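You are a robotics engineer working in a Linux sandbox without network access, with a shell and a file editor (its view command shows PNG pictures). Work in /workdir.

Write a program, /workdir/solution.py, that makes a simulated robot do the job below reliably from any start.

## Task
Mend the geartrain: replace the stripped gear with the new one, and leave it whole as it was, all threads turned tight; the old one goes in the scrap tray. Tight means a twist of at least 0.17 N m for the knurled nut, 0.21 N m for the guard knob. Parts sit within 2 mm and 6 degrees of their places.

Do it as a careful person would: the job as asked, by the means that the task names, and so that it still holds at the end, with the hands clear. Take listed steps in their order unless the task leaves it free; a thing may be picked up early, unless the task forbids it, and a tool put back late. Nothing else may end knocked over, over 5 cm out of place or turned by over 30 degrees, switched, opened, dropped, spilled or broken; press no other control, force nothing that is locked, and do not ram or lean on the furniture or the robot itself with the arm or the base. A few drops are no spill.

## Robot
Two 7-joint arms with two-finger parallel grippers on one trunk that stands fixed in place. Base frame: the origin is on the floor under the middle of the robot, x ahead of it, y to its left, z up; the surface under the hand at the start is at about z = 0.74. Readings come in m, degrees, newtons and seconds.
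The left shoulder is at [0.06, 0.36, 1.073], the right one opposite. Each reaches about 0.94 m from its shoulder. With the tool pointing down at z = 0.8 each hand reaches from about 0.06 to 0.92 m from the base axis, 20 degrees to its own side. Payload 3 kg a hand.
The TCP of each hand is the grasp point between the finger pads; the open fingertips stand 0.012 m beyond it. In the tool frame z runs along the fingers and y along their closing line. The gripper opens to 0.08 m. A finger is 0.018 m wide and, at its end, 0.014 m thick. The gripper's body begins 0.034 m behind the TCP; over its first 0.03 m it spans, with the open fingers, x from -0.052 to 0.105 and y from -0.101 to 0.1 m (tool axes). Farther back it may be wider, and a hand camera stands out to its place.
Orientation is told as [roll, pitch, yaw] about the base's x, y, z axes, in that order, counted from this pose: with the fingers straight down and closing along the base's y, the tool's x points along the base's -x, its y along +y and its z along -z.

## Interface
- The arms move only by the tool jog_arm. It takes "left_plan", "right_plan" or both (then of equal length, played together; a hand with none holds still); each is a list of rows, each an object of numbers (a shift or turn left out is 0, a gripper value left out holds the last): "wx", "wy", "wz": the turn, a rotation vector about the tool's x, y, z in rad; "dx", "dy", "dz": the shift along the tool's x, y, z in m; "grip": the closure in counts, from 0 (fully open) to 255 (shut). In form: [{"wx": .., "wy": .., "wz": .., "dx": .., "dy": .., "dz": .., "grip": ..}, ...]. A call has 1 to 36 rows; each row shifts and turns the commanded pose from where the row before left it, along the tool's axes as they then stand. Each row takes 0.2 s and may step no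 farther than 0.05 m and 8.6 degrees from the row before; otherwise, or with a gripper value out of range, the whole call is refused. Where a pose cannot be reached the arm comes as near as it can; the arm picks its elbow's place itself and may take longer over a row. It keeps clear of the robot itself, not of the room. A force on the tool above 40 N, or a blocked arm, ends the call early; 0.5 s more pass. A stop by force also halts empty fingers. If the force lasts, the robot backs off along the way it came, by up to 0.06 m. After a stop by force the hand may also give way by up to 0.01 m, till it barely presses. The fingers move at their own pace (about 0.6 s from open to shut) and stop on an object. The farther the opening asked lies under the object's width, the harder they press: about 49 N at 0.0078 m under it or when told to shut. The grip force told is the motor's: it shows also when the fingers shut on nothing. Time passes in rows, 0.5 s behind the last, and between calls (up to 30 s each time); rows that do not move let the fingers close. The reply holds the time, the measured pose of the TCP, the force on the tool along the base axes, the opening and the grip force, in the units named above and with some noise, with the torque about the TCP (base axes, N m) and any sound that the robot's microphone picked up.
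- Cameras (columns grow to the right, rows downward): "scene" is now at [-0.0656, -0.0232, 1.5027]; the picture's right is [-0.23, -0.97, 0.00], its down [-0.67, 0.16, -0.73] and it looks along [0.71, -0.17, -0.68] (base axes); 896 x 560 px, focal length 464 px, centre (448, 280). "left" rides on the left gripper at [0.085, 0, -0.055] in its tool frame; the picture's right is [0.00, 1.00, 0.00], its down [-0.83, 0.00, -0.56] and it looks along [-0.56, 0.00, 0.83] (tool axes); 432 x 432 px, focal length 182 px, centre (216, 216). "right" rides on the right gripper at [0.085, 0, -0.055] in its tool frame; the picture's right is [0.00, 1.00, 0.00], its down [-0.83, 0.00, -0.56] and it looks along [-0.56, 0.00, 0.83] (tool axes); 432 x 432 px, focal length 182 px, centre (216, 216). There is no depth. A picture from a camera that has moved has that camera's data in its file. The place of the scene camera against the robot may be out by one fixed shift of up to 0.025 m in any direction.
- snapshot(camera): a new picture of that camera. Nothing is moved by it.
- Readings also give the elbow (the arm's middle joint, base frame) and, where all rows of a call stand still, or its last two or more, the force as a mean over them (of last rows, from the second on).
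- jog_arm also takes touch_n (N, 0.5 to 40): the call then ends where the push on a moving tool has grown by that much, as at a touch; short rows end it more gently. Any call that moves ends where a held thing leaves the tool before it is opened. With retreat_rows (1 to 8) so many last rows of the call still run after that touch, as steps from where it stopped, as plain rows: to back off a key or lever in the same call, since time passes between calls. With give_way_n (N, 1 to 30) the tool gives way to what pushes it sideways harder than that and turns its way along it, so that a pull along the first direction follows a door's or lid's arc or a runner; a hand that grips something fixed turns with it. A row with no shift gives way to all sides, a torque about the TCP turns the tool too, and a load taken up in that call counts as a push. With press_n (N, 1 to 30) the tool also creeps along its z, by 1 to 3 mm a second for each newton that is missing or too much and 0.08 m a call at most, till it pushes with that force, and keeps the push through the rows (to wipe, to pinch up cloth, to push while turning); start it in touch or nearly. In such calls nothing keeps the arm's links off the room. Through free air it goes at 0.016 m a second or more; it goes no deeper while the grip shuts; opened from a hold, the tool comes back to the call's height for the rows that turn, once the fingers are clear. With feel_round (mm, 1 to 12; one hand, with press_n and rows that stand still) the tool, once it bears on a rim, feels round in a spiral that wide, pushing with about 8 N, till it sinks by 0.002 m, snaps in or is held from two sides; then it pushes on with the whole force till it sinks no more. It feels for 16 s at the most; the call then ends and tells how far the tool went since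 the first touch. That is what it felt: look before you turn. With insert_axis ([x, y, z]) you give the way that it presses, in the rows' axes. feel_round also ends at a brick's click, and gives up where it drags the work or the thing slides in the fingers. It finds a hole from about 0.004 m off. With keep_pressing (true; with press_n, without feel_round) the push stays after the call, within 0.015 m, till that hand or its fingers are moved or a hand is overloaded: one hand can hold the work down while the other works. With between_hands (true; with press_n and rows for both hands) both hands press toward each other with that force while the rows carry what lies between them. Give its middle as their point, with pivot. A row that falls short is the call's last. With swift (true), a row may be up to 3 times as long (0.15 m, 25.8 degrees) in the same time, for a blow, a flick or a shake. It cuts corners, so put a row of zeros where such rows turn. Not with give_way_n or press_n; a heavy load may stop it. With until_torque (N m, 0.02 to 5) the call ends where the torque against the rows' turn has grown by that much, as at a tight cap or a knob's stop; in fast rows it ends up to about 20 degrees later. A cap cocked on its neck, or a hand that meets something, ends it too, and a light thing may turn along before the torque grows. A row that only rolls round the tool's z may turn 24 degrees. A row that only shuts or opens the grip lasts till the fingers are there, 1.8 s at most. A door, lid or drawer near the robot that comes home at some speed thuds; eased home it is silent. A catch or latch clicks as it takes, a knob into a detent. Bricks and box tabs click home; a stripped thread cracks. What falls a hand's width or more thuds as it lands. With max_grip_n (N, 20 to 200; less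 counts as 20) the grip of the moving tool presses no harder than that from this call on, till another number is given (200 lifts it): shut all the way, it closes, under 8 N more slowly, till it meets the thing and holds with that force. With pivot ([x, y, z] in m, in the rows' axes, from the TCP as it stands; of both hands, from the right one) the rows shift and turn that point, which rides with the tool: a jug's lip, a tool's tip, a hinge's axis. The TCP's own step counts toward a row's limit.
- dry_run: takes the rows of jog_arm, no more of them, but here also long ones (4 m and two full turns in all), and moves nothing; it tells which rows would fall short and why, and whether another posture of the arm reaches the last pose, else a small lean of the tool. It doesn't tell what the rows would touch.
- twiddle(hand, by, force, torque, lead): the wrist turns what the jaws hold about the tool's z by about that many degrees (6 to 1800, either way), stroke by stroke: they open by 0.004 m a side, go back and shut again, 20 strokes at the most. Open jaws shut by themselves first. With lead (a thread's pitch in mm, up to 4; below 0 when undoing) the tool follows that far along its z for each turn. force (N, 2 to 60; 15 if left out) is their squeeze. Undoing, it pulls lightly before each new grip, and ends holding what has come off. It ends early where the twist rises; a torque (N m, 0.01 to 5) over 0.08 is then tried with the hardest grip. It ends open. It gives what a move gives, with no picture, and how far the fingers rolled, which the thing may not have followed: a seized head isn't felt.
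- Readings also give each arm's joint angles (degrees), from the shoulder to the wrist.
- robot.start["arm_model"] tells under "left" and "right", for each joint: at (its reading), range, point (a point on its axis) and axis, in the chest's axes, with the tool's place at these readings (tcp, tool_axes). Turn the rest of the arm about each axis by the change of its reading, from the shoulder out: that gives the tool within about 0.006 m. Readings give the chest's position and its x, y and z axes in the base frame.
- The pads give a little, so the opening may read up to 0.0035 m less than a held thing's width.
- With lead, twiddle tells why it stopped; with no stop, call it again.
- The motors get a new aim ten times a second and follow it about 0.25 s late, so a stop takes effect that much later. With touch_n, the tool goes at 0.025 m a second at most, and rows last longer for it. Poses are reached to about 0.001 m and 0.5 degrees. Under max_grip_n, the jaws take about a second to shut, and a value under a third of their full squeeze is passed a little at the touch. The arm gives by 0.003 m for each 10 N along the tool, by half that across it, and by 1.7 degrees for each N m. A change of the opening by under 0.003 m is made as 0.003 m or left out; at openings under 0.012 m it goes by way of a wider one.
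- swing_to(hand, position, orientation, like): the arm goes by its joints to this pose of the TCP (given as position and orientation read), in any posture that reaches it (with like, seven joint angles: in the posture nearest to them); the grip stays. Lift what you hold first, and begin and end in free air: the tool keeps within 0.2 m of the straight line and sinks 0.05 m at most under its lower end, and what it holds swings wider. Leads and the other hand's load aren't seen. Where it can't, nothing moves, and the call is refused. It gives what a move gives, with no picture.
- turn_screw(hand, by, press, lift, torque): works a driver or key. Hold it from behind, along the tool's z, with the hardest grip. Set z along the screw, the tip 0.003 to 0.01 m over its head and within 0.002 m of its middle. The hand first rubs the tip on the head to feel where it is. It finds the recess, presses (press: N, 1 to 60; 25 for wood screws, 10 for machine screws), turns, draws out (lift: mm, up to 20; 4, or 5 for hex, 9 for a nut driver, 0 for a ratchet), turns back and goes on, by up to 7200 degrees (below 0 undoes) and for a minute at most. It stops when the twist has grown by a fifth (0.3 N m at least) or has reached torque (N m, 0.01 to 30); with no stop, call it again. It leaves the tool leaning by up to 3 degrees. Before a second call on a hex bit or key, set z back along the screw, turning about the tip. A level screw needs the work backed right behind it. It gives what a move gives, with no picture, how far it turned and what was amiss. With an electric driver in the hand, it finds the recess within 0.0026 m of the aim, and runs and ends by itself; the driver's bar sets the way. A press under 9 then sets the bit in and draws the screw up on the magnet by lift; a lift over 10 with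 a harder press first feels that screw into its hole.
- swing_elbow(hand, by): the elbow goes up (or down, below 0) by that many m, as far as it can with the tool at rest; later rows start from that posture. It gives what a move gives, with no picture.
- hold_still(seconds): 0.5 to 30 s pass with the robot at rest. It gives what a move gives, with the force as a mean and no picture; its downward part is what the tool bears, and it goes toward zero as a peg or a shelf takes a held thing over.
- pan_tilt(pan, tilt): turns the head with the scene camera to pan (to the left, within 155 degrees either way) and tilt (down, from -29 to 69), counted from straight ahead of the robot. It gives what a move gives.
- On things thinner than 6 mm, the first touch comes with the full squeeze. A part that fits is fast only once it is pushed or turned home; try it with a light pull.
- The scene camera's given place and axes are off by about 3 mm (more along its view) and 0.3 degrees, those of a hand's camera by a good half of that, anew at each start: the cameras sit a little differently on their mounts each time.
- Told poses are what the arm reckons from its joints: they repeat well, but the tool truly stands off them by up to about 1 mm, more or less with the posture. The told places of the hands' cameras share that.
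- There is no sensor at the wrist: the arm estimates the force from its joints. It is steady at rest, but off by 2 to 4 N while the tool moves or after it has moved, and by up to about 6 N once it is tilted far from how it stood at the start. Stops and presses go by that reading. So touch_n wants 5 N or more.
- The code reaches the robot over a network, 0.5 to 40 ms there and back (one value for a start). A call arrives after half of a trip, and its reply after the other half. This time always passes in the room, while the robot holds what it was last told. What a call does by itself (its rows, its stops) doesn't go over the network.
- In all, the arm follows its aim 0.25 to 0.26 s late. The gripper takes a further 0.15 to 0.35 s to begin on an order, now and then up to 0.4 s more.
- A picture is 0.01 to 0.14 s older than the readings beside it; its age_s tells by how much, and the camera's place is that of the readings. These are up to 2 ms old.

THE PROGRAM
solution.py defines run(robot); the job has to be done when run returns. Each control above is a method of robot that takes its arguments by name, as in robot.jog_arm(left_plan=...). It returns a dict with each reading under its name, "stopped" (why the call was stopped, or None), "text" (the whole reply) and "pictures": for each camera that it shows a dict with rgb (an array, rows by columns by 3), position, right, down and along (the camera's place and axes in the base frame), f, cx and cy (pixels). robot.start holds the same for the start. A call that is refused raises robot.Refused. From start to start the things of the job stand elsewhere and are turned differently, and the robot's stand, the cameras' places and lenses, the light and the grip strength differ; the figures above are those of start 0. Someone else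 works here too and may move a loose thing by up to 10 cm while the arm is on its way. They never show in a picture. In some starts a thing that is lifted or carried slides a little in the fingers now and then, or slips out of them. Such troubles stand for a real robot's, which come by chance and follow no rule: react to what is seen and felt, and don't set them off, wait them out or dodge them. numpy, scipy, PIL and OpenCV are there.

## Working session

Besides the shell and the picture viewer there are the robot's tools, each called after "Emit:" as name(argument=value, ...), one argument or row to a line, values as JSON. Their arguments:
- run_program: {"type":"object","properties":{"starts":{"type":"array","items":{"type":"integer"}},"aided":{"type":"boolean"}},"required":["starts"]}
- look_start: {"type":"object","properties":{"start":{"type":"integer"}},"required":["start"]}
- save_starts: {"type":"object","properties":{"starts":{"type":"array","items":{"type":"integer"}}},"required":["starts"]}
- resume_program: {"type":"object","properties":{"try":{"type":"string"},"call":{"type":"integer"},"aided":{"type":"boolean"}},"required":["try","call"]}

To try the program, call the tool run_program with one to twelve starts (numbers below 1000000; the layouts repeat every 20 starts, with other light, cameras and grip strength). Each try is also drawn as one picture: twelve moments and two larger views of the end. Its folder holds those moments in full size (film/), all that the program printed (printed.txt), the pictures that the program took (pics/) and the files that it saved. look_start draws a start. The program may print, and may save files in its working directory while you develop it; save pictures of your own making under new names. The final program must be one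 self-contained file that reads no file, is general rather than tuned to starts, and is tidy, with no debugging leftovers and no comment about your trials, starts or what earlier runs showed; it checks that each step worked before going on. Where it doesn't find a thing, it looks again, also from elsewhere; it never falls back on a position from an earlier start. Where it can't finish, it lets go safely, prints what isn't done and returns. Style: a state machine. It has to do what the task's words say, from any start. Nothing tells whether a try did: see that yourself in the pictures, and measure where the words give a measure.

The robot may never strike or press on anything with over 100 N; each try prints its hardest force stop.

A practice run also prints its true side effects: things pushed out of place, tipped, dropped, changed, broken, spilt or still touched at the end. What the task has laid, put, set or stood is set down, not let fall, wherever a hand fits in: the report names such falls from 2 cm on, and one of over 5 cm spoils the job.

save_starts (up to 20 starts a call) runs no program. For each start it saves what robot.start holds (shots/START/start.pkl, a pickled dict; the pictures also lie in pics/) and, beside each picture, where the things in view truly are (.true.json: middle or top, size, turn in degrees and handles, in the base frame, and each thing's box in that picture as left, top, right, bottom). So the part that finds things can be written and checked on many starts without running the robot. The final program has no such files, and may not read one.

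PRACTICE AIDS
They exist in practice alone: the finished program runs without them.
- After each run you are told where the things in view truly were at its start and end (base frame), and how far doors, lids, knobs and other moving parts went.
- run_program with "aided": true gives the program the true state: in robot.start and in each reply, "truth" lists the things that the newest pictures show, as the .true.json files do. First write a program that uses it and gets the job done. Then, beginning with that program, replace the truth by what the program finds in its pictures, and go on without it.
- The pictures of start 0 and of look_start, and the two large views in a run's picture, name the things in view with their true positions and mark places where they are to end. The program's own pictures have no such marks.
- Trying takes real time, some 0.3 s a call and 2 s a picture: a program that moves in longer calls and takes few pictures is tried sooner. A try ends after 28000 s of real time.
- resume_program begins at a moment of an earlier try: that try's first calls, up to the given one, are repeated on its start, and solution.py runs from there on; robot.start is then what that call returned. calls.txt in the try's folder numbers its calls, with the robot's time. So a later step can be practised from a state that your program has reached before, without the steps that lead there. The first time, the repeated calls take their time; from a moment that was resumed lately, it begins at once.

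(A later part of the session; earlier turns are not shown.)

```bash
cd /workdir; sed -n 1,620p solution.py
```

```text
"""Mend the geartrain: take it apart, swap the stripped gear for the new one, and screw it together again.

The right hand does the work, guided by its own camera. A state machine takes each part through one errand
(park it, scrap it or fit it) and goes back to looking for the part whenever it is not where it should be.
Lengths are in metres and angles in degrees.
"""
import functools
import itertools
from dataclasses import dataclass
from enum import Enum, auto

import cv2
import numpy as np
from scipy import ndimage, optimize
from scipy.spatial.transform import Rotation


@dataclass(frozen=True)
class Kind:
    """Shape of a part. Its top face is a ring from bore to rim; it is gripped with the TCP `hold` above its foot.

    A round part is a stack of drums (radius, bottom, top). In plain view, its outline scores about `match`.
    """
    height: float
    radius: float
    rim: float
    bore: float
    width: float
    hold: float
    match: float
    drums: tuple = ()


KNOB = Kind(height=0.019, radius=0.015, rim=0.0128, bore=0.0041, width=0.0288, hold=0.015, match=0.67,
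            drums=((0.009, 0, 0.006), (0.0142, 0.006, 0.018)))
NUT = Kind(height=0.013, radius=0.012, rim=0.0111, bore=0.0043, width=0.0217, hold=0.014, match=0.85,
           drums=((0.0113, 0, 0.013),))
COLLAR = Kind(height=0.008, radius=0.012, rim=0.0120, bore=0.0043, width=0.0229, hold=0.0138, match=0.75,
              drums=((0.012, 0, 0.008),))
GEAR = Kind(height=0.022, radius=0.028, rim=0.0128, bore=0.0069, width=0.0253, hold=0.025, match=0.56,
            drums=((0.026, 0, 0.010), (0.0128, 0.010, 0.022)))
GUARD = Kind(height=0.005, radius=0.029, rim=0.0290, bore=0.0048, width=0.0136, hold=0.020, match=0.65)

# The geartrain. Heights count from the table.
PLATE_HALF, PLATE_TOP = (0.124, 0.045), 0.016
GUARD_HALF, HANDLE_HALF, HANDLE_TOP = (0.113, 0.0287), (0.021, 0.008), 0.027
POST_OFFSET, POST_TOP, SHAFT_TOP = 0.096, 0.091, 0.061
SEAT = {GEAR: 0.020, COLLAR: 0.042, NUT: 0.050, GUARD: 0.075, KNOB: 0.080}
TEETH, TEETH_TOP, PITCH_RADIUS_PER_TOOTH = 26, 0.010, 0.001
THREAD_PITCH, THREAD_LENGTH = 0.00125, 0.0075
TRAY_HALF, TRAY_TOP, TRAY_FLOOR = (0.06, 0.05), 0.028, 0.004

# Parts are carried along a lane in front of the geartrain, and parked in a row in front of that.
# Tall things stand behind the back line.
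LANE, PARKING_ROW, BACK_LINE = 0.08, 0.165, -0.12

# A lost part is looked for in cubes of the size TILE, and taken with the fingers GRIP_ROOM wider than it is.
TILE, GRIP_ROOM = 0.021, 0.014

# The robot.
TABLE_GUESS = 0.74
SHOULDER, SHOULDER_HEIGHT = np.array([0.06, -0.36]), 1.073
REACH, WRIST_LENGTH = 0.79, 0.23
LEFT_HAND_REST = (0.42, 0.42, 1.12)
UP, TOOL_DOWN, UPRIGHT = np.array([0.0, 0.0, 1.0]), np.diag([-1.0, 1.0, -1.0]), (0.0, 0.0)
FINGER_TIP, PALM, FULL_OPENING = 0.0124, 0.034, 0.08
CAMERA_AXES = ('right', 'down', 'along')
ROWS_ABOVE_FINGERS, ROWS_ABOVE_PALM, COLUMNS_BETWEEN_FINGERS = 262, 362, (156, 276)


class Trouble(Exception):
    """A step did not work out and has to be tried anew."""


class Dropped(Trouble):
    """The part left the fingers."""


class GiveUp(Exception):
    """The job cannot be finished."""


# ---------------------------------------------------------------------------------------------- geometry

def unit(angle):
    return np.array([np.cos(np.radians(angle)), np.sin(np.radians(angle))])


def bearing(vector):
    return np.degrees(np.arctan2(vector[1], vector[0]))


def distance(a, b):
    return float(np.linalg.norm(np.subtract(a, b)))


def wrap(angle, period=360.0):
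    return (angle + period / 2) % period - period / 2


def placed(local, centre, angle):
    """Points of a frame that stands at `centre`, turned by `angle`."""
    return np.asarray(centre) + np.asarray(local) @ np.array([unit(angle), unit(angle + 90)])


def grid(centre, half, step):
    ticks = np.arange(-round(half / step), round(half / step) + 1) * step
    return np.dstack(np.meshgrid(centre[0] + ticks, centre[1] + ticks, indexing='ij'))


def polar(centre, radii, count=72):
    return np.asarray(centre) + np.multiply.outer(radii, unit(np.arange(count) * 360 / count).T)


def cube(half, step):
    ticks = np.arange(-round(half / step), round(half / step) + 1) * step
    return np.stack(np.meshgrid(ticks, ticks, ticks), -1).reshape(-1, 3)


def sphere(count):
    """Directions spread evenly, from straight up to straight down."""
    z = 1 - (2 * np.arange(count) + 1) / count
    return np.c_[np.sqrt(1 - z ** 2)[:, None] * unit(137.508 * np.arange(count)).T, z]


def normalised(vectors):
    return vectors / np.linalg.norm(vectors, axis=-1, keepdims=True)


def frames_about(axes, toward):
    """Rotations whose z axes are the given ones, with x as near to `toward` as can be."""
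    across = normalised(np.cross(axes, np.add(toward, 1e-6)))
    return np.stack([np.cross(across, axes), across, axes], -1)


def slab(centre, angle, half, top):
    """Points that cover the top of a box."""
    along, across = (np.linspace(-h, h, int(h / 0.003) + 2) for h in half)
    points = placed(np.dstack(np.meshgrid(along, across)).reshape(-1, 2), centre, angle)
    return np.c_[points, np.full(len(points), top)]


def disc(centre, radius, top):
    """Points that cover the top of a cylinder."""
    points = polar(centre, np.array([radius / 2, radius]), 24).reshape(-1, 2)
    return np.c_[points, np.full(len(points), top)]


def wrist_range(xy):
    """The yaws that the wrist takes with ease over a place."""
    outward = bearing(xy - SHOULDER)
    return outward - 80, outward + 140


def lean_at(xy):
    """How far (rad) the tool has to lean outward to reach a place."""
    return float(np.clip((distance(xy, SHOULDER) - REACH) / 0.19, 0, 0.6))


def leaning(xy):
    return Rotation.from_rotvec(np.r_[lean_at(xy) * unit(bearing(xy - SHOULDER) - 90), 0.0]).as_matrix()


def read_axes(orientation):
    return Rotation.from_euler('xyz', orientation, degrees=True).as_matrix() @ TOOL_DOWN


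def tool_axes(xy, yaw, slant=UPRIGHT):
    """The tool's axes over a place; `slant` is its roll and pitch."""
    return leaning(xy) @ read_axes((*slant, yaw))


def attitude(xy, axes):
    """The yaw and the slant that give these axes over a place."""
    *slant, yaw = Rotation.from_matrix(leaning(xy).T @ axes @ TOOL_DOWN).as_euler('xyz', degrees=True)
    middle = np.mean(wrist_range(xy))
    return middle + wrap(yaw - middle), tuple(slant) if np.hypot(*slant) > 3 else UPRIGHT


def wrist_strain(xy, axes):
    """How far a pose turns the wrist beyond its easy range."""
    yaw = attitude(xy, axes)[0]
    return abs(yaw - np.clip(yaw, *wrist_range(xy)))


@functools.cache
def hand_body():
    """Points under the gripper's body, with a margin, and round the wrist, in the tool's axes."""
    palm = slab((0.0265, 0), 0, (0.0785, 0.101), 0.004 - PALM)
    return np.vstack([palm] + [disc((0, 0), 0.06, -back) for back in np.linspace(0.08, WRIST_LENGTH, 6)])


def hand_points(opening):
    tips = itertools.product((-0.009, 0.009), np.outer((-1, 1), opening / 2 + np.array([0, 0.014])).flat, [FINGER_TIP])
    return np.vstack([*tips, hand_body()])


def depth_below(points, axes):
    """How far points of a frame reach below its origin, for one set of axes or several."""
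    return -(axes[..., 2, :] @ points.T).min(-1)


def clearance(obstacles, position, axes, opening, width=0.0):
    """Room between obstacle points and the hand, whose fingers close to `width`; room ahead of it counts fourfold."""
    x, y, z = ((obstacles - position) @ axes).T
    thickness = np.interp(z, (-PALM, FINGER_TIP), (0.026, 0.014))
    fingers = np.max([abs(x) - 0.0105, abs(y) - opening / 2 - thickness, 4 * (z - FINGER_TIP)], axis=0)
    fingers[abs(y) < width / 2] = np.inf
    palm = np.max([abs(x) - 0.052, abs(y) - 0.101, 4 * (z + PALM)], axis=0)
    camera = np.max([-x, x - 0.105, abs(y) - 0.022, 4 * (z + PALM)], axis=0)
    return min(fingers.min(), palm.min(), camera.min())


@functools.cache
def body_points(kind):
    """Points on a part's edges, about the middle of its body."""
    if kind is GUARD:
        faces = [slab((0, 0), 0, half, z) for half, z in ((GUARD_HALF, 0), (GUARD_HALF, GUARD.height), (HANDLE_HALF, HANDLE_TOP))]
    else:
        faces = [disc((0, 0), radius, z) for radius, *ends in kind.drums for z in ends]
    return np.vstack(faces) - kind.height / 2 * UP


def robust_solve(matrix, values, weights, scale=0.0003):
    """Weighted least squares that discounts outliers; gives the solution and the residuals."""
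    trust = weights
    for _ in range(6):
        solution = np.linalg.lstsq(matrix * trust[:, None], values * trust, rcond=None)[0]
        residuals = matrix @ solution - values
        trust = weights / np.hypot(1, residuals / scale)
    return solution, residuals


# ------------------------------------------------------------------------------------------------ vision

class View:
    """A picture with its camera. `mount` corrects the camera's place and axes, `white` its colour cast."""

    def __init__(self, picture, mount=np.zeros(6), white=np.ones(3), rows=None):
        axes = np.array([picture[key] for key in CAMERA_AXES], float)
        self.picture = picture
        self.position = np.array(picture['position'], float) + mount[:3] @ axes
        self.axes = Rotation.from_rotvec(mount[3:]).as_matrix() @ axes
        self.focal = picture['f']
        self.middle = np.array([picture['cx'], picture['cy']]) - 0.5
        self.white = white
        self.rows = rows or len(picture['rgb'])

    def pixel(self, points):
        ahead = (np.asarray(points) - self.position) @ self.axes.T
        return self.focal * ahead[..., :2] / np.maximum(ahead[..., 2:], 1e-3) + self.middle

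    def on_level(self, pixel, z):
        ray = np.r_[(pixel - self.middle) / self.focal, 1.0] @ self.axes
        return self.position[:2] + ray[:2] * (z - self.position[2]) / ray[2]

    def sample(self, xy, z):
        """Colours at a 2-D array of places on the level z, and which of them the picture shows."""
        rgb = np.asarray(self.picture['rgb'], np.float32)
        pixels = self.pixel(np.dstack([xy, np.full(xy.shape[:2], z)])).astype(np.float32)
        seen = ((pixels >= 1) & (pixels < (rgb.shape[1] - 2, self.rows - 2))).all(-1)
        colours = cv2.remap(rgb, pixels.clip(-10, 2000), None, cv2.INTER_CUBIC, borderMode=cv2.BORDER_REPLICATE)
        return (colours.clip(0, 255) / self.white).astype(np.float32), seen

    def colour(self, centre, radii, z):
        return np.median(self.sample(polar(centre, np.array(radii)), z)[0].reshape(-1, 3), axis=0)


def redness(rgb):
    return np.log((rgb[..., 0] + 10) / (rgb[..., 1] + 10))


def yellowness(rgb):
    return np.log((np.minimum(rgb[..., 0], rgb[..., 1]) + 10) / (rgb[..., 2] + 10))


def blobs(mask, xy):
    """The connected patches of a mask as arrays of places, largest first."""
    labels, _ = ndimage.label(ndimage.binary_opening(mask))
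    sizes = np.bincount(labels.ravel())[1:]
    return [xy[labels == k + 1] for k in np.argsort(-sizes)[:5]]


def bounding_box(points):
    """Centre, direction of the long side, and half sizes of the smallest rectangle round the points."""
    centre, size, angle = cv2.minAreaRect((points * 1000).astype(np.float32))
    return np.array(centre) / 1000, wrap(angle + 90 * (size[0] < size[1]), 180), np.sort(size)[::-1] / 2000


def balanced(view, centre, half, z):
    """The colour cast of a camera, taking the table round `centre` for grey."""
    rgb, seen = view.sample(grid(centre, half, 0.005), z)
    typical = np.exp(np.median(np.log(rgb[seen] + 1) - np.log(rgb[seen] + 1).mean(-1, keepdims=True), axis=0))
    return view.white * typical


def geartrain_guesses(view, table):
    """Middles of the green and yellow patches on the table that are about as large as the geartrain."""
    step = 0.004
    xy = grid((0.65, -0.1), 0.55, step)
    rgb, seen = view.sample(xy, table + 0.04)
    green = (redness(rgb) < -0.2) & (rgb[..., 1] > rgb[..., 2])
    olive = (yellowness(rgb) > 0.45) & (redness(rgb) < 0.25)
    patches = blobs(ndimage.binary_closing((green | olive) & seen & (xy[..., 0] > 0.3), iterations=2), xy)
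    return [bounding_box(patch)[0] for patch in patches if 0.006 < len(patch) * step ** 2 < 0.08]


def find_rings(view, kind, centre, z, reach, least=0.3):
    """Places within reach where the level z shows the two circles of a part's top face, as (score, xy), best first."""
    step = 0.0006 if reach < 0.05 else 0.0008
    xy = grid(centre, reach + kind.rim + 0.004, step)
    rgb, seen = view.sample(xy, z)
    gx, gy = np.gradient(cv2.GaussianBlur(np.log(rgb + 15), (0, 0), 0.0005 / step), step * 1000, axis=(0, 1))
    energy = (gx ** 2 + gy ** 2).sum(-1)
    scale = seen / (energy + 0.0027)
    offset = grid((0, 0), kind.rim + 0.003, step)
    radius, angle = np.hypot(offset[..., 0], offset[..., 1]), np.arctan2(offset[..., 1], offset[..., 0])

    def band(middle, width):
        weights = np.exp(-0.5 * ((radius - middle) / width) ** 2)
        return weights / weights.sum()

    def gather(field, kernel):
        return cv2.filter2D((field * scale).astype(np.float32), -1, kernel.astype(np.float32))

    circles = (band(kind.bore, 0.0005) + band(kind.rim, 0.0006)) / 2
    face = band((kind.bore + kind.rim) / 2, (kind.rim - kind.bore) / 10)
    score = (gather((gx ** 2 - gy ** 2).sum(-1), circles * np.cos(2 * angle))
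             + gather(2 * (gx * gy).sum(-1), circles * np.sin(2 * angle)) - gather(energy, face) / 4)
    peaks = (score == cv2.dilate(score, np.ones((13, 13), np.uint8))) & (score > least)
    peaks &= np.linalg.norm(xy - centre, axis=-1) < reach
    return sorted(zip(score[peaks].tolist(), xy[peaks]), key=lambda peak: -peak[0])[:12]


def fit_ring(view, kind, centre, z):
    """The exact middle of a part's top face, from the edges of its bore and rim."""
    count = 72
    outward = unit(np.arange(count) * 360 / count).T
    offsets = np.linspace(-0.0022, 0.0022, 45)
    for _ in range(3):
        matrix, values, weights = [], [], []
        for radius, which in ((kind.bore, (1, 0)), (kind.rim, (0, 1))):
            rgb, seen = view.sample(polar(centre, radius + offsets, count), z)
            slope = ndimage.gaussian_filter(np.sqrt(rgb), (3, 0.7, 0), order=(1, 0, 0), mode=('nearest', 'wrap', 'nearest'))
            slope = np.linalg.norm(slope, axis=-1) * seen * np.exp(-0.5 * (offsets[:, None] / 0.002) ** 2)
            fluted = kind is KNOB and radius == kind.rim
            matrix.append(np.c_[outward, np.tile(which, (count, 1))])
            values.append(offsets[slope.argmax(0)])
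            weights.append(np.minimum(slope.max(0) / (np.median(slope.max(0)) + 1e-6), 1) * (0.3 if fluted else 1))
        centre = centre + robust_solve(np.vstack(matrix), np.concatenate(values), np.concatenate(weights))[0][:2]
    return centre


def find_teeth(view, centre, z, count):
    """Direction of a tooth, and how plainly (0 to 1) a gear with that many teeth shows."""
    samples = 10 * count
    radii = count * PITCH_RADIUS_PER_TOOTH + np.array([-0.0045, -0.0035, -0.0008, 0, 0.0008])
    rgb, seen = view.sample(polar(centre, radii, samples), z)
    rgb = np.log(rgb + 15)
    face = ndimage.uniform_filter1d(rgb[:2].mean(0), 10, axis=0, mode='wrap')
    gaps = np.linalg.norm(rgb[2:].mean(0) - face, axis=-1)
    gaps -= ndimage.uniform_filter1d(gaps, 10, mode='wrap')
    gaps *= seen.all(0) / np.sqrt(ndimage.uniform_filter1d(gaps ** 2, 20, mode='wrap').clip(0) + 0.0004)
    wave = -np.sqrt(2) * np.mean(gaps * np.exp(2j * np.pi * count * np.arange(samples) / samples))
    return np.degrees(np.angle(wave)) / count, abs(wave)


def fit_guard(view, centre, angle, z):
    """Middle, direction and excess half width of the guard, from its long edges and the hole nearest the camera."""
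    side = 1 if (view.position[:2] - centre) @ unit(angle) > 0 else -1
    along = side * np.linspace(0.015, 0.095, 24)
    ring = unit(np.arange(24) * 15).T
    points = np.vstack([np.c_[along, np.full(24, GUARD_HALF[1])], np.c_[along, np.full(24, -GUARD_HALF[1])],
                        (side * POST_OFFSET, 0) + GUARD.bore * ring])
    normals = np.vstack([np.tile((0, 1), (24, 1)), np.tile((0, -1), (24, 1)), -ring])
    hole = np.arange(72) >= 48
    matrix = np.c_[normals, points[:, 0] * normals[:, 1] - points[:, 1] * normals[:, 0], ~hole, hole]
    for span in (0.006, 0.004, 0.003, 0.003):
        offsets = np.arange(-span, span, 0.0001)
        rgb, seen = view.sample(placed(points + np.multiply.outer(offsets, normals), centre, angle), z)
        fall = -ndimage.gaussian_filter1d(yellowness(rgb), 4, axis=0, order=1) * seen
        plain = fall.max(0) > 0.006
        shift, residuals = robust_solve(matrix, offsets[fall.argmax(0)], plain + 1e-3, span / 8)
        centre, angle = placed(shift[:2], centre, angle), angle + np.degrees(shift[2])
    agreed = plain & (abs(residuals) < 0.0007)
    if agreed[hole].mean() < 0.6 or min(agreed[:24].mean(), agreed[24:48].mean()) < 0.5:
        return None
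    return centre, angle, shift[3]


def find_box(view, tint, least, half, centre, z, tolerance):
    """Middle and direction of a coloured rectangle of known size on the level z, or None."""
    xy = grid(centre, 0.3, 0.0015)
    rgb, seen = view.sample(xy, z)
    for patch in blobs((tint(rgb) > least) & seen, xy):
        middle, angle, size = bounding_box(patch)
        if np.all(abs(size - half) < tolerance) and len(patch) * 0.0015 ** 2 > 2 * half[0] * half[1]:
            return middle, angle
    return None


def large_patches(mask, least):
    labels, _ = ndimage.label(mask)
    return mask & (np.bincount(labels.ravel())[labels] >= least)


def bare_table(view, xy, z):
    """Which places show smooth, grey table top, and which the picture shows at all."""
    rgb, seen = view.sample(xy, z)
    log = cv2.GaussianBlur(np.log(rgb + 15), (0, 0), 1.0)
    rough = np.linalg.norm(np.gradient(log, axis=(0, 1)), axis=(0, 3)) > 0.045
    tinted = np.ptp(cv2.GaussianBlur(log, (0, 0), 1.5), axis=-1) > 0.09
    return seen & ~rough & ~tinted, seen


# ------------------------------------------------------------------------------- parts in any attitude

@dataclass
class Pose:
    """How a part lies: the middle of its body, its own axes as columns, and how plainly it showed."""
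    centre: np.ndarray
    axes: np.ndarray
    score: float = 1.0

    @property
    def tilt(self):
        return np.degrees(np.arccos(np.clip(self.axes[2, 2], -1, 1)))

    @property
    def flat(self):
        return abs(self.tilt - 90) > 78

    def points(self, kind):
        return self.centre + body_points(kind) @ self.axes.T

    def flipped(self):
        return Pose(self.centre, self.axes * (1, -1, -1), self.score)

    def seen_from(self, position, axes):
        return Pose((self.centre - position) @ axes, axes.T @ self.axes)


def edge_field(view, spread):
    """The picture's edges at twice its size, as complex numbers of twice their direction, without the open hand's."""
    rgb = cv2.resize(np.asarray(view.picture['rgb'], np.float32), None, fx=2, fy=2, interpolation=cv2.INTER_CUBIC)
    gy, gx = np.gradient(cv2.GaussianBlur(np.log(rgb.clip(0) + 15), (0, 0), 1.0), 0.5, axis=(0, 1))
    field = ((gx + 1j * gy) ** 2).sum(-1) / ((gx ** 2 + gy ** 2).sum(-1) + 0.002)
    left, right = COLUMNS_BETWEEN_FINGERS
    field[2 * ROWS_ABOVE_PALM:] = field[2 * ROWS_ABOVE_FINGERS:, :2 * left] = field[2 * ROWS_ABOVE_FINGERS:, 2 * right:] = 0
    return (ndimage.gaussian_filter(field.real, spread) + 1j * ndimage.gaussian_filter(field.imag, spread)).astype(np.complex64)


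@functools.cache
def edge_pieces(kind):
    """Short pieces of a round part's edges, for a viewer in its x-z plane: both ends, and which lie on a toothed face."""
    def circle(radius, z, count):
        points = np.c_[polar((0, 0), radius, count), np.full(count, z)]
        return np.stack([points, np.roll(points, -1, 0)], 1)

    pieces, on_face = [circle(kind.bore, z, 10) for z in (0, kind.height)], []
    for radius, bottom, top in kind.drums:
        if radius > 2 * kind.rim:
            on_face = [circle(radius, z, 30)[:, :1] * ((0.93, 0.93, 1), (1.07, 1.07, 1)) for z in (bottom, top)]
            pieces.append(circle(1.09 * radius, (bottom + top) / 2, 30)[:, :1] + np.outer((-0.002, 0.002), UP))
        else:
            flanks = [np.c_[np.zeros(4), np.full(4, side), np.linspace(bottom, top, 4)] for side in (radius, -radius)]
            pieces += [circle(radius, z, 20) for z in (bottom, top)] + [np.stack([f[:-1], f[1:]], 1) for f in flanks]
    ends = np.vstack(pieces + on_face)
    return ends, np.arange(len(ends)) >= len(np.vstack(pieces))


def outlines(kind, centre, axes, camera):
    """The edge pieces of a round part at `centre` for each of the axes, and how well (0 to 1) the camera sees them."""
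    (pieces, on_face), sight = edge_pieces(kind), normalised(camera - centre)
    frames = frames_about(axes, sight)
    rays = pieces.mean(1)[None, :, None] + (sight @ frames)[:, None, None] * np.arange(0.001, 0.04, 0.0025)[:, None]
    reach, z = np.hypot(rays[..., 0], rays[..., 1]), rays[..., 2]
    hidden = [(reach < radius + (0.002 if radius > 2 * kind.rim else -0.0003)) & (z > bottom + 0.0001) & (z < top - 0.0001)
              for radius, bottom, top in kind.drums]
    shown = ~np.any(hidden, axis=(0, 3)) * np.where(on_face, abs(axes @ sight)[:, None], 1)
    return centre + np.einsum('pek,ajk->apej', pieces - (0, 0, kind.height / 2), frames), shown


def agreement(views, fields, kind, centre, axes, shifts):
    """How well the pictures' edges follow a round part's outline, for each of the axes and each shift of its centre."""
    total, lengths = 0, 0
    for view, field in zip(views, fields):
        ends, shown = outlines(kind, centre, axes, view.position)
        pixels = 2 * view.pixel(ends) + 0.5
        run = (pixels[:, :, 1] - pixels[:, :, 0]) @ (1, 1j) + 1e-9
        length = abs(run) * distance(view.position, centre) * shown
        weights = (-(run.conj() / abs(run)) ** 2 * length).astype(np.complex64)
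        index = (np.round(pixels.mean(2)) @ (1, field.shape[1])).astype(np.int32)
        moved = (np.round(2 * (view.pixel(centre + shifts) - view.pixel(centre))) @ (1, field.shape[1])).astype(np.int32)
        total = total + (weights[:, None] @ field.take(index[:, :, None] + moved, mode='clip'))[:, 0].real
        lengths = lengths + length.sum(1)[:, None]
    return total / np.sqrt(lengths * lengths.mean())


def find_round_poses(views, kind, tiles, known, table):
    """The likeliest poses of a round part within the tiles, above the table and off the known places, best first."""
    coarse, fine = ([edge_field(view, spread) for view in views] for spread in (2.0, 0.8))
    busy = np.sort([ndimage.map_coordinates(ndimage.maximum_filter(abs(field), 25), 2 * view.pixel(tiles).T[::-1], order=0)
                    for view, field in zip(views, coarse)], axis=0)[1]
    axes, shifts, guesses = sphere(100)[:50 * len(kind.drums)], cube(TILE / 2 - 0.0015, 0.003), []
    depths = depth_below(body_points(kind), frames_about(axes, UP))
    for tile in tiles[busy > 0.4]:
        scores = agreement(views, coarse, kind, tile, axes, shifts)
        scores[depths[:, None] > tile[2] + shifts[:, 2] - table + 0.004] = -1
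        scores[:, np.linalg.norm((tile + shifts)[:, None] - known, axis=-1).min(1) < 0.009] = -1
        for _ in range(2):
            i, j = np.unravel_index(scores.argmax(), scores.shape)
            guesses.append((scores[i, j], tile + shifts[j], axes[i]))
            scores[axes @ axes[i] > 0.5] = -1
    poses = []
    for _, centre, axis in sorted(guesses, key=lambda guess: -guess[0])[:30]:
        for step, spread, fields in ((0.0012, 0.25, coarse), (0.0008, 0.15, fine), (0.0004, 0.06, fine)):
            axes, shifts = normalised(axis + spread * np.vstack([np.zeros(3), sphere(24)])), cube(2 * step, step)
            scores = agreement(views, fields, kind, centre, axes, shifts)
            i, j = np.unravel_index(scores.argmax(), scores.shape)
            centre, axis = centre + shifts[j], axes[i]
        if np.linalg.norm(centre - known, axis=1).min() > 0.006:
            poses.append(Pose(centre, frames_about(axis, UP), scores.max() / kind.match))
    return sorted(poses, key=lambda pose: -pose.score)


def body_colour(views, kind, pose):
    """The typical colour of a round part, and its brightness against the pictures as a whole."""
    points = pose.centre + np.c_[polar((0, 0), 0.7 * kind.rim, 16), np.zeros(16)] @ pose.axes.T
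    colours = [cv2.remap(np.asarray(view.picture['rgb'], np.float32), view.pixel(points)[None].astype(np.float32), None,
                         cv2.INTER_LINEAR)[0] / view.white for view in views]
    colour = np.median(np.vstack(colours), axis=0)
    return colour, colour.mean() / np.median([view.picture['rgb'][:view.rows] for view in views])


def yellow_patches(views, near, z):
    """Middles and directions of the large patches on the level z that most of the views show yellow."""
    xy = grid(near, 0.27, 0.003)
    yellow = np.mean([(yellowness(rgb) > 0.2) & seen for rgb, seen in (view.sample(xy, z) for view in views)], axis=0) > 0.4
    return [bounding_box(patch)[:2] for patch in blobs(yellow, xy) if len(patch) > 150]


def find_guard_pose(views, centre, angle):
    """The pose that best lays the guard's plate over the pale yellow of the pictures and its handle over the deep yellow."""
    def rim(grown):
        length, width = np.add(GUARD_HALF, grown)
        return [(side * x, side * y, 0) for side in (-1, 1) for x, y in
                [(x, width) for x in np.linspace(-0.1, 0.1, 12)] + [(length, y) for y in np.linspace(-0.018, 0.018, 4)]]

    handle = [(x, y, z) for x in (-0.018, 0, 0.018) for y in (-0.005, 0.005) for z in (0.0065, 0.0215)]
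    groups = ((rim(-0.003), 0.35, 0), (rim(-0.014), 0.15, 0), (rim(0.005), -0.25, 0), (handle, 0.25, 1))
    points = np.vstack([group for group, _, _ in groups])
    weights, layers = np.vstack([[(weight / len(group), layer)] * len(group) for group, weight, layer in groups]).T
    masks = []
    for view in views:
        tint = cv2.GaussianBlur(yellowness(view.picture['rgb'][:view.rows] / view.white), (0, 0), 1.0)
        masks.append(np.clip([(tint - 0.15) / 0.1, (tint - 0.85) / 0.2], -1, 1))

    def turned(tries):
        return Rotation.from_euler('xyz', tries[..., 3:], degrees=True).as_matrix()

    def overlap(tries):
        world = tries[:, None, :3] + points @ turned(tries).transpose(0, 2, 1)
        return np.mean([ndimage.map_coordinates(mask, np.broadcast_arrays(layers, *np.moveaxis(view.pixel(world), -1, 0)[::-1]),
                                                order=1) @ weights for view, mask in zip(views, masks)], axis=0)

    random, poses = np.random.default_rng(0), []
    for roll in range(-135, 181, 45):
        best = np.r_[centre, roll, 0, angle][None]
        for spread in np.geomspace(1, 0.02, 25):
            steps = spread * random.normal(size=(200, 6)) * (0.025, 0.025, 0.025, 25, 12, 15)
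            tries = np.vstack([best, random.choice(best, 200) + steps])
            scores = overlap(tries)
            best = tries[np.argsort(-scores)[:10]]
        poses.append(Pose(best[0, :3], turned(best[0]), scores.max() / GUARD.match))
    return max(poses, key=lambda pose: pose.score)


def grips(kind, pose, facing):
    """The ways to grip a part, as (middle, closing line, width, skew); a skew grip turns the part as the fingers close."""
    along, across, axis = pose.axes.T
    if kind is GUARD:
        handle = pose.centre + HANDLE_TOP / 2 * axis
        ways = [(handle, across, 2 * HANDLE_HALF[1], 0), (handle, along, 2 * HANDLE_HALF[0], 0)] if axis[2] > -0.4 else []
        if abs(axis[2]) < 0.82:
            upper_edge = pose.centre + np.sign(across[2]) * (GUARD_HALF[1] - 0.004) * across
            for rise in np.clip(axis[2], -0.42, 0.42) * np.array([1, 0.5, 0]):
                line = np.r_[normalised(axis[:2]) * np.sqrt(1 - rise ** 2), rise]
                ways.append((upper_edge, line, 0.014, 0.1 + 0.3 * abs(axis[2] - rise)))
    else:
        lines = [np.r_[unit(facing + turn), 0] for turn in range(0, 180, 5)]
        lines += [line for line in unit(np.arange(0, 180, 10)).T @ (along, across) if abs(line[2]) > 0.1]
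        ways = []
        for (radius, bottom, top), line in itertools.product([drum for drum in kind.drums if drum[0] > 0.01], lines):
            middle = pose.centre + (bottom + top - kind.height) / 2 * axis
            points = pose.points(kind)
            if radius < max(kind.drums)[0]:
                points = points[(points - middle) @ axis > (bottom - top) / 2 + 0.001]
            span, slant = (points - middle) @ line, abs(line @ axis)
            ways.append((middle + (span.max() + span.min()) / 2 * line, line, np.ptp(span), min(slant, np.sqrt(1 - slant ** 2))))
    return [(middle, side * line, *rest) for middle, line, *rest in ways for side in (1, -1) if abs(line[2]) < 0.45]


@functools.cache
def release_slants():
    """Slants of the tool, its axes at each, and how far the shut hand then reaches below its TCP."""
    slants = np.array(list(itertools.product(range(-30, 31, 10), range(-35, 61, 5))), float)
    axes = read_axes(np.c_[slants, np.zeros(len(slants))])
    return slants, axes, depth_below(hand_points(0.0), axes)


def releases(kind, held):
    """Ways to let go of a part that lies in the hand as `held`: (cost, slant, height of the TCP), best first.

    The part is to end upright or near enough to settle so; the hand's body limits how low a slanted hand can go.
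    """
    slants, axes, hand_depths = release_slants()
    tilts = np.degrees(np.arccos(np.clip(axes[:, 2] @ held.axes[:, 2], -1, 1)))
    depths = depth_below(held.points(kind), axes)
    falls = np.maximum(0.0, hand_depths + 0.001 - depths)
```

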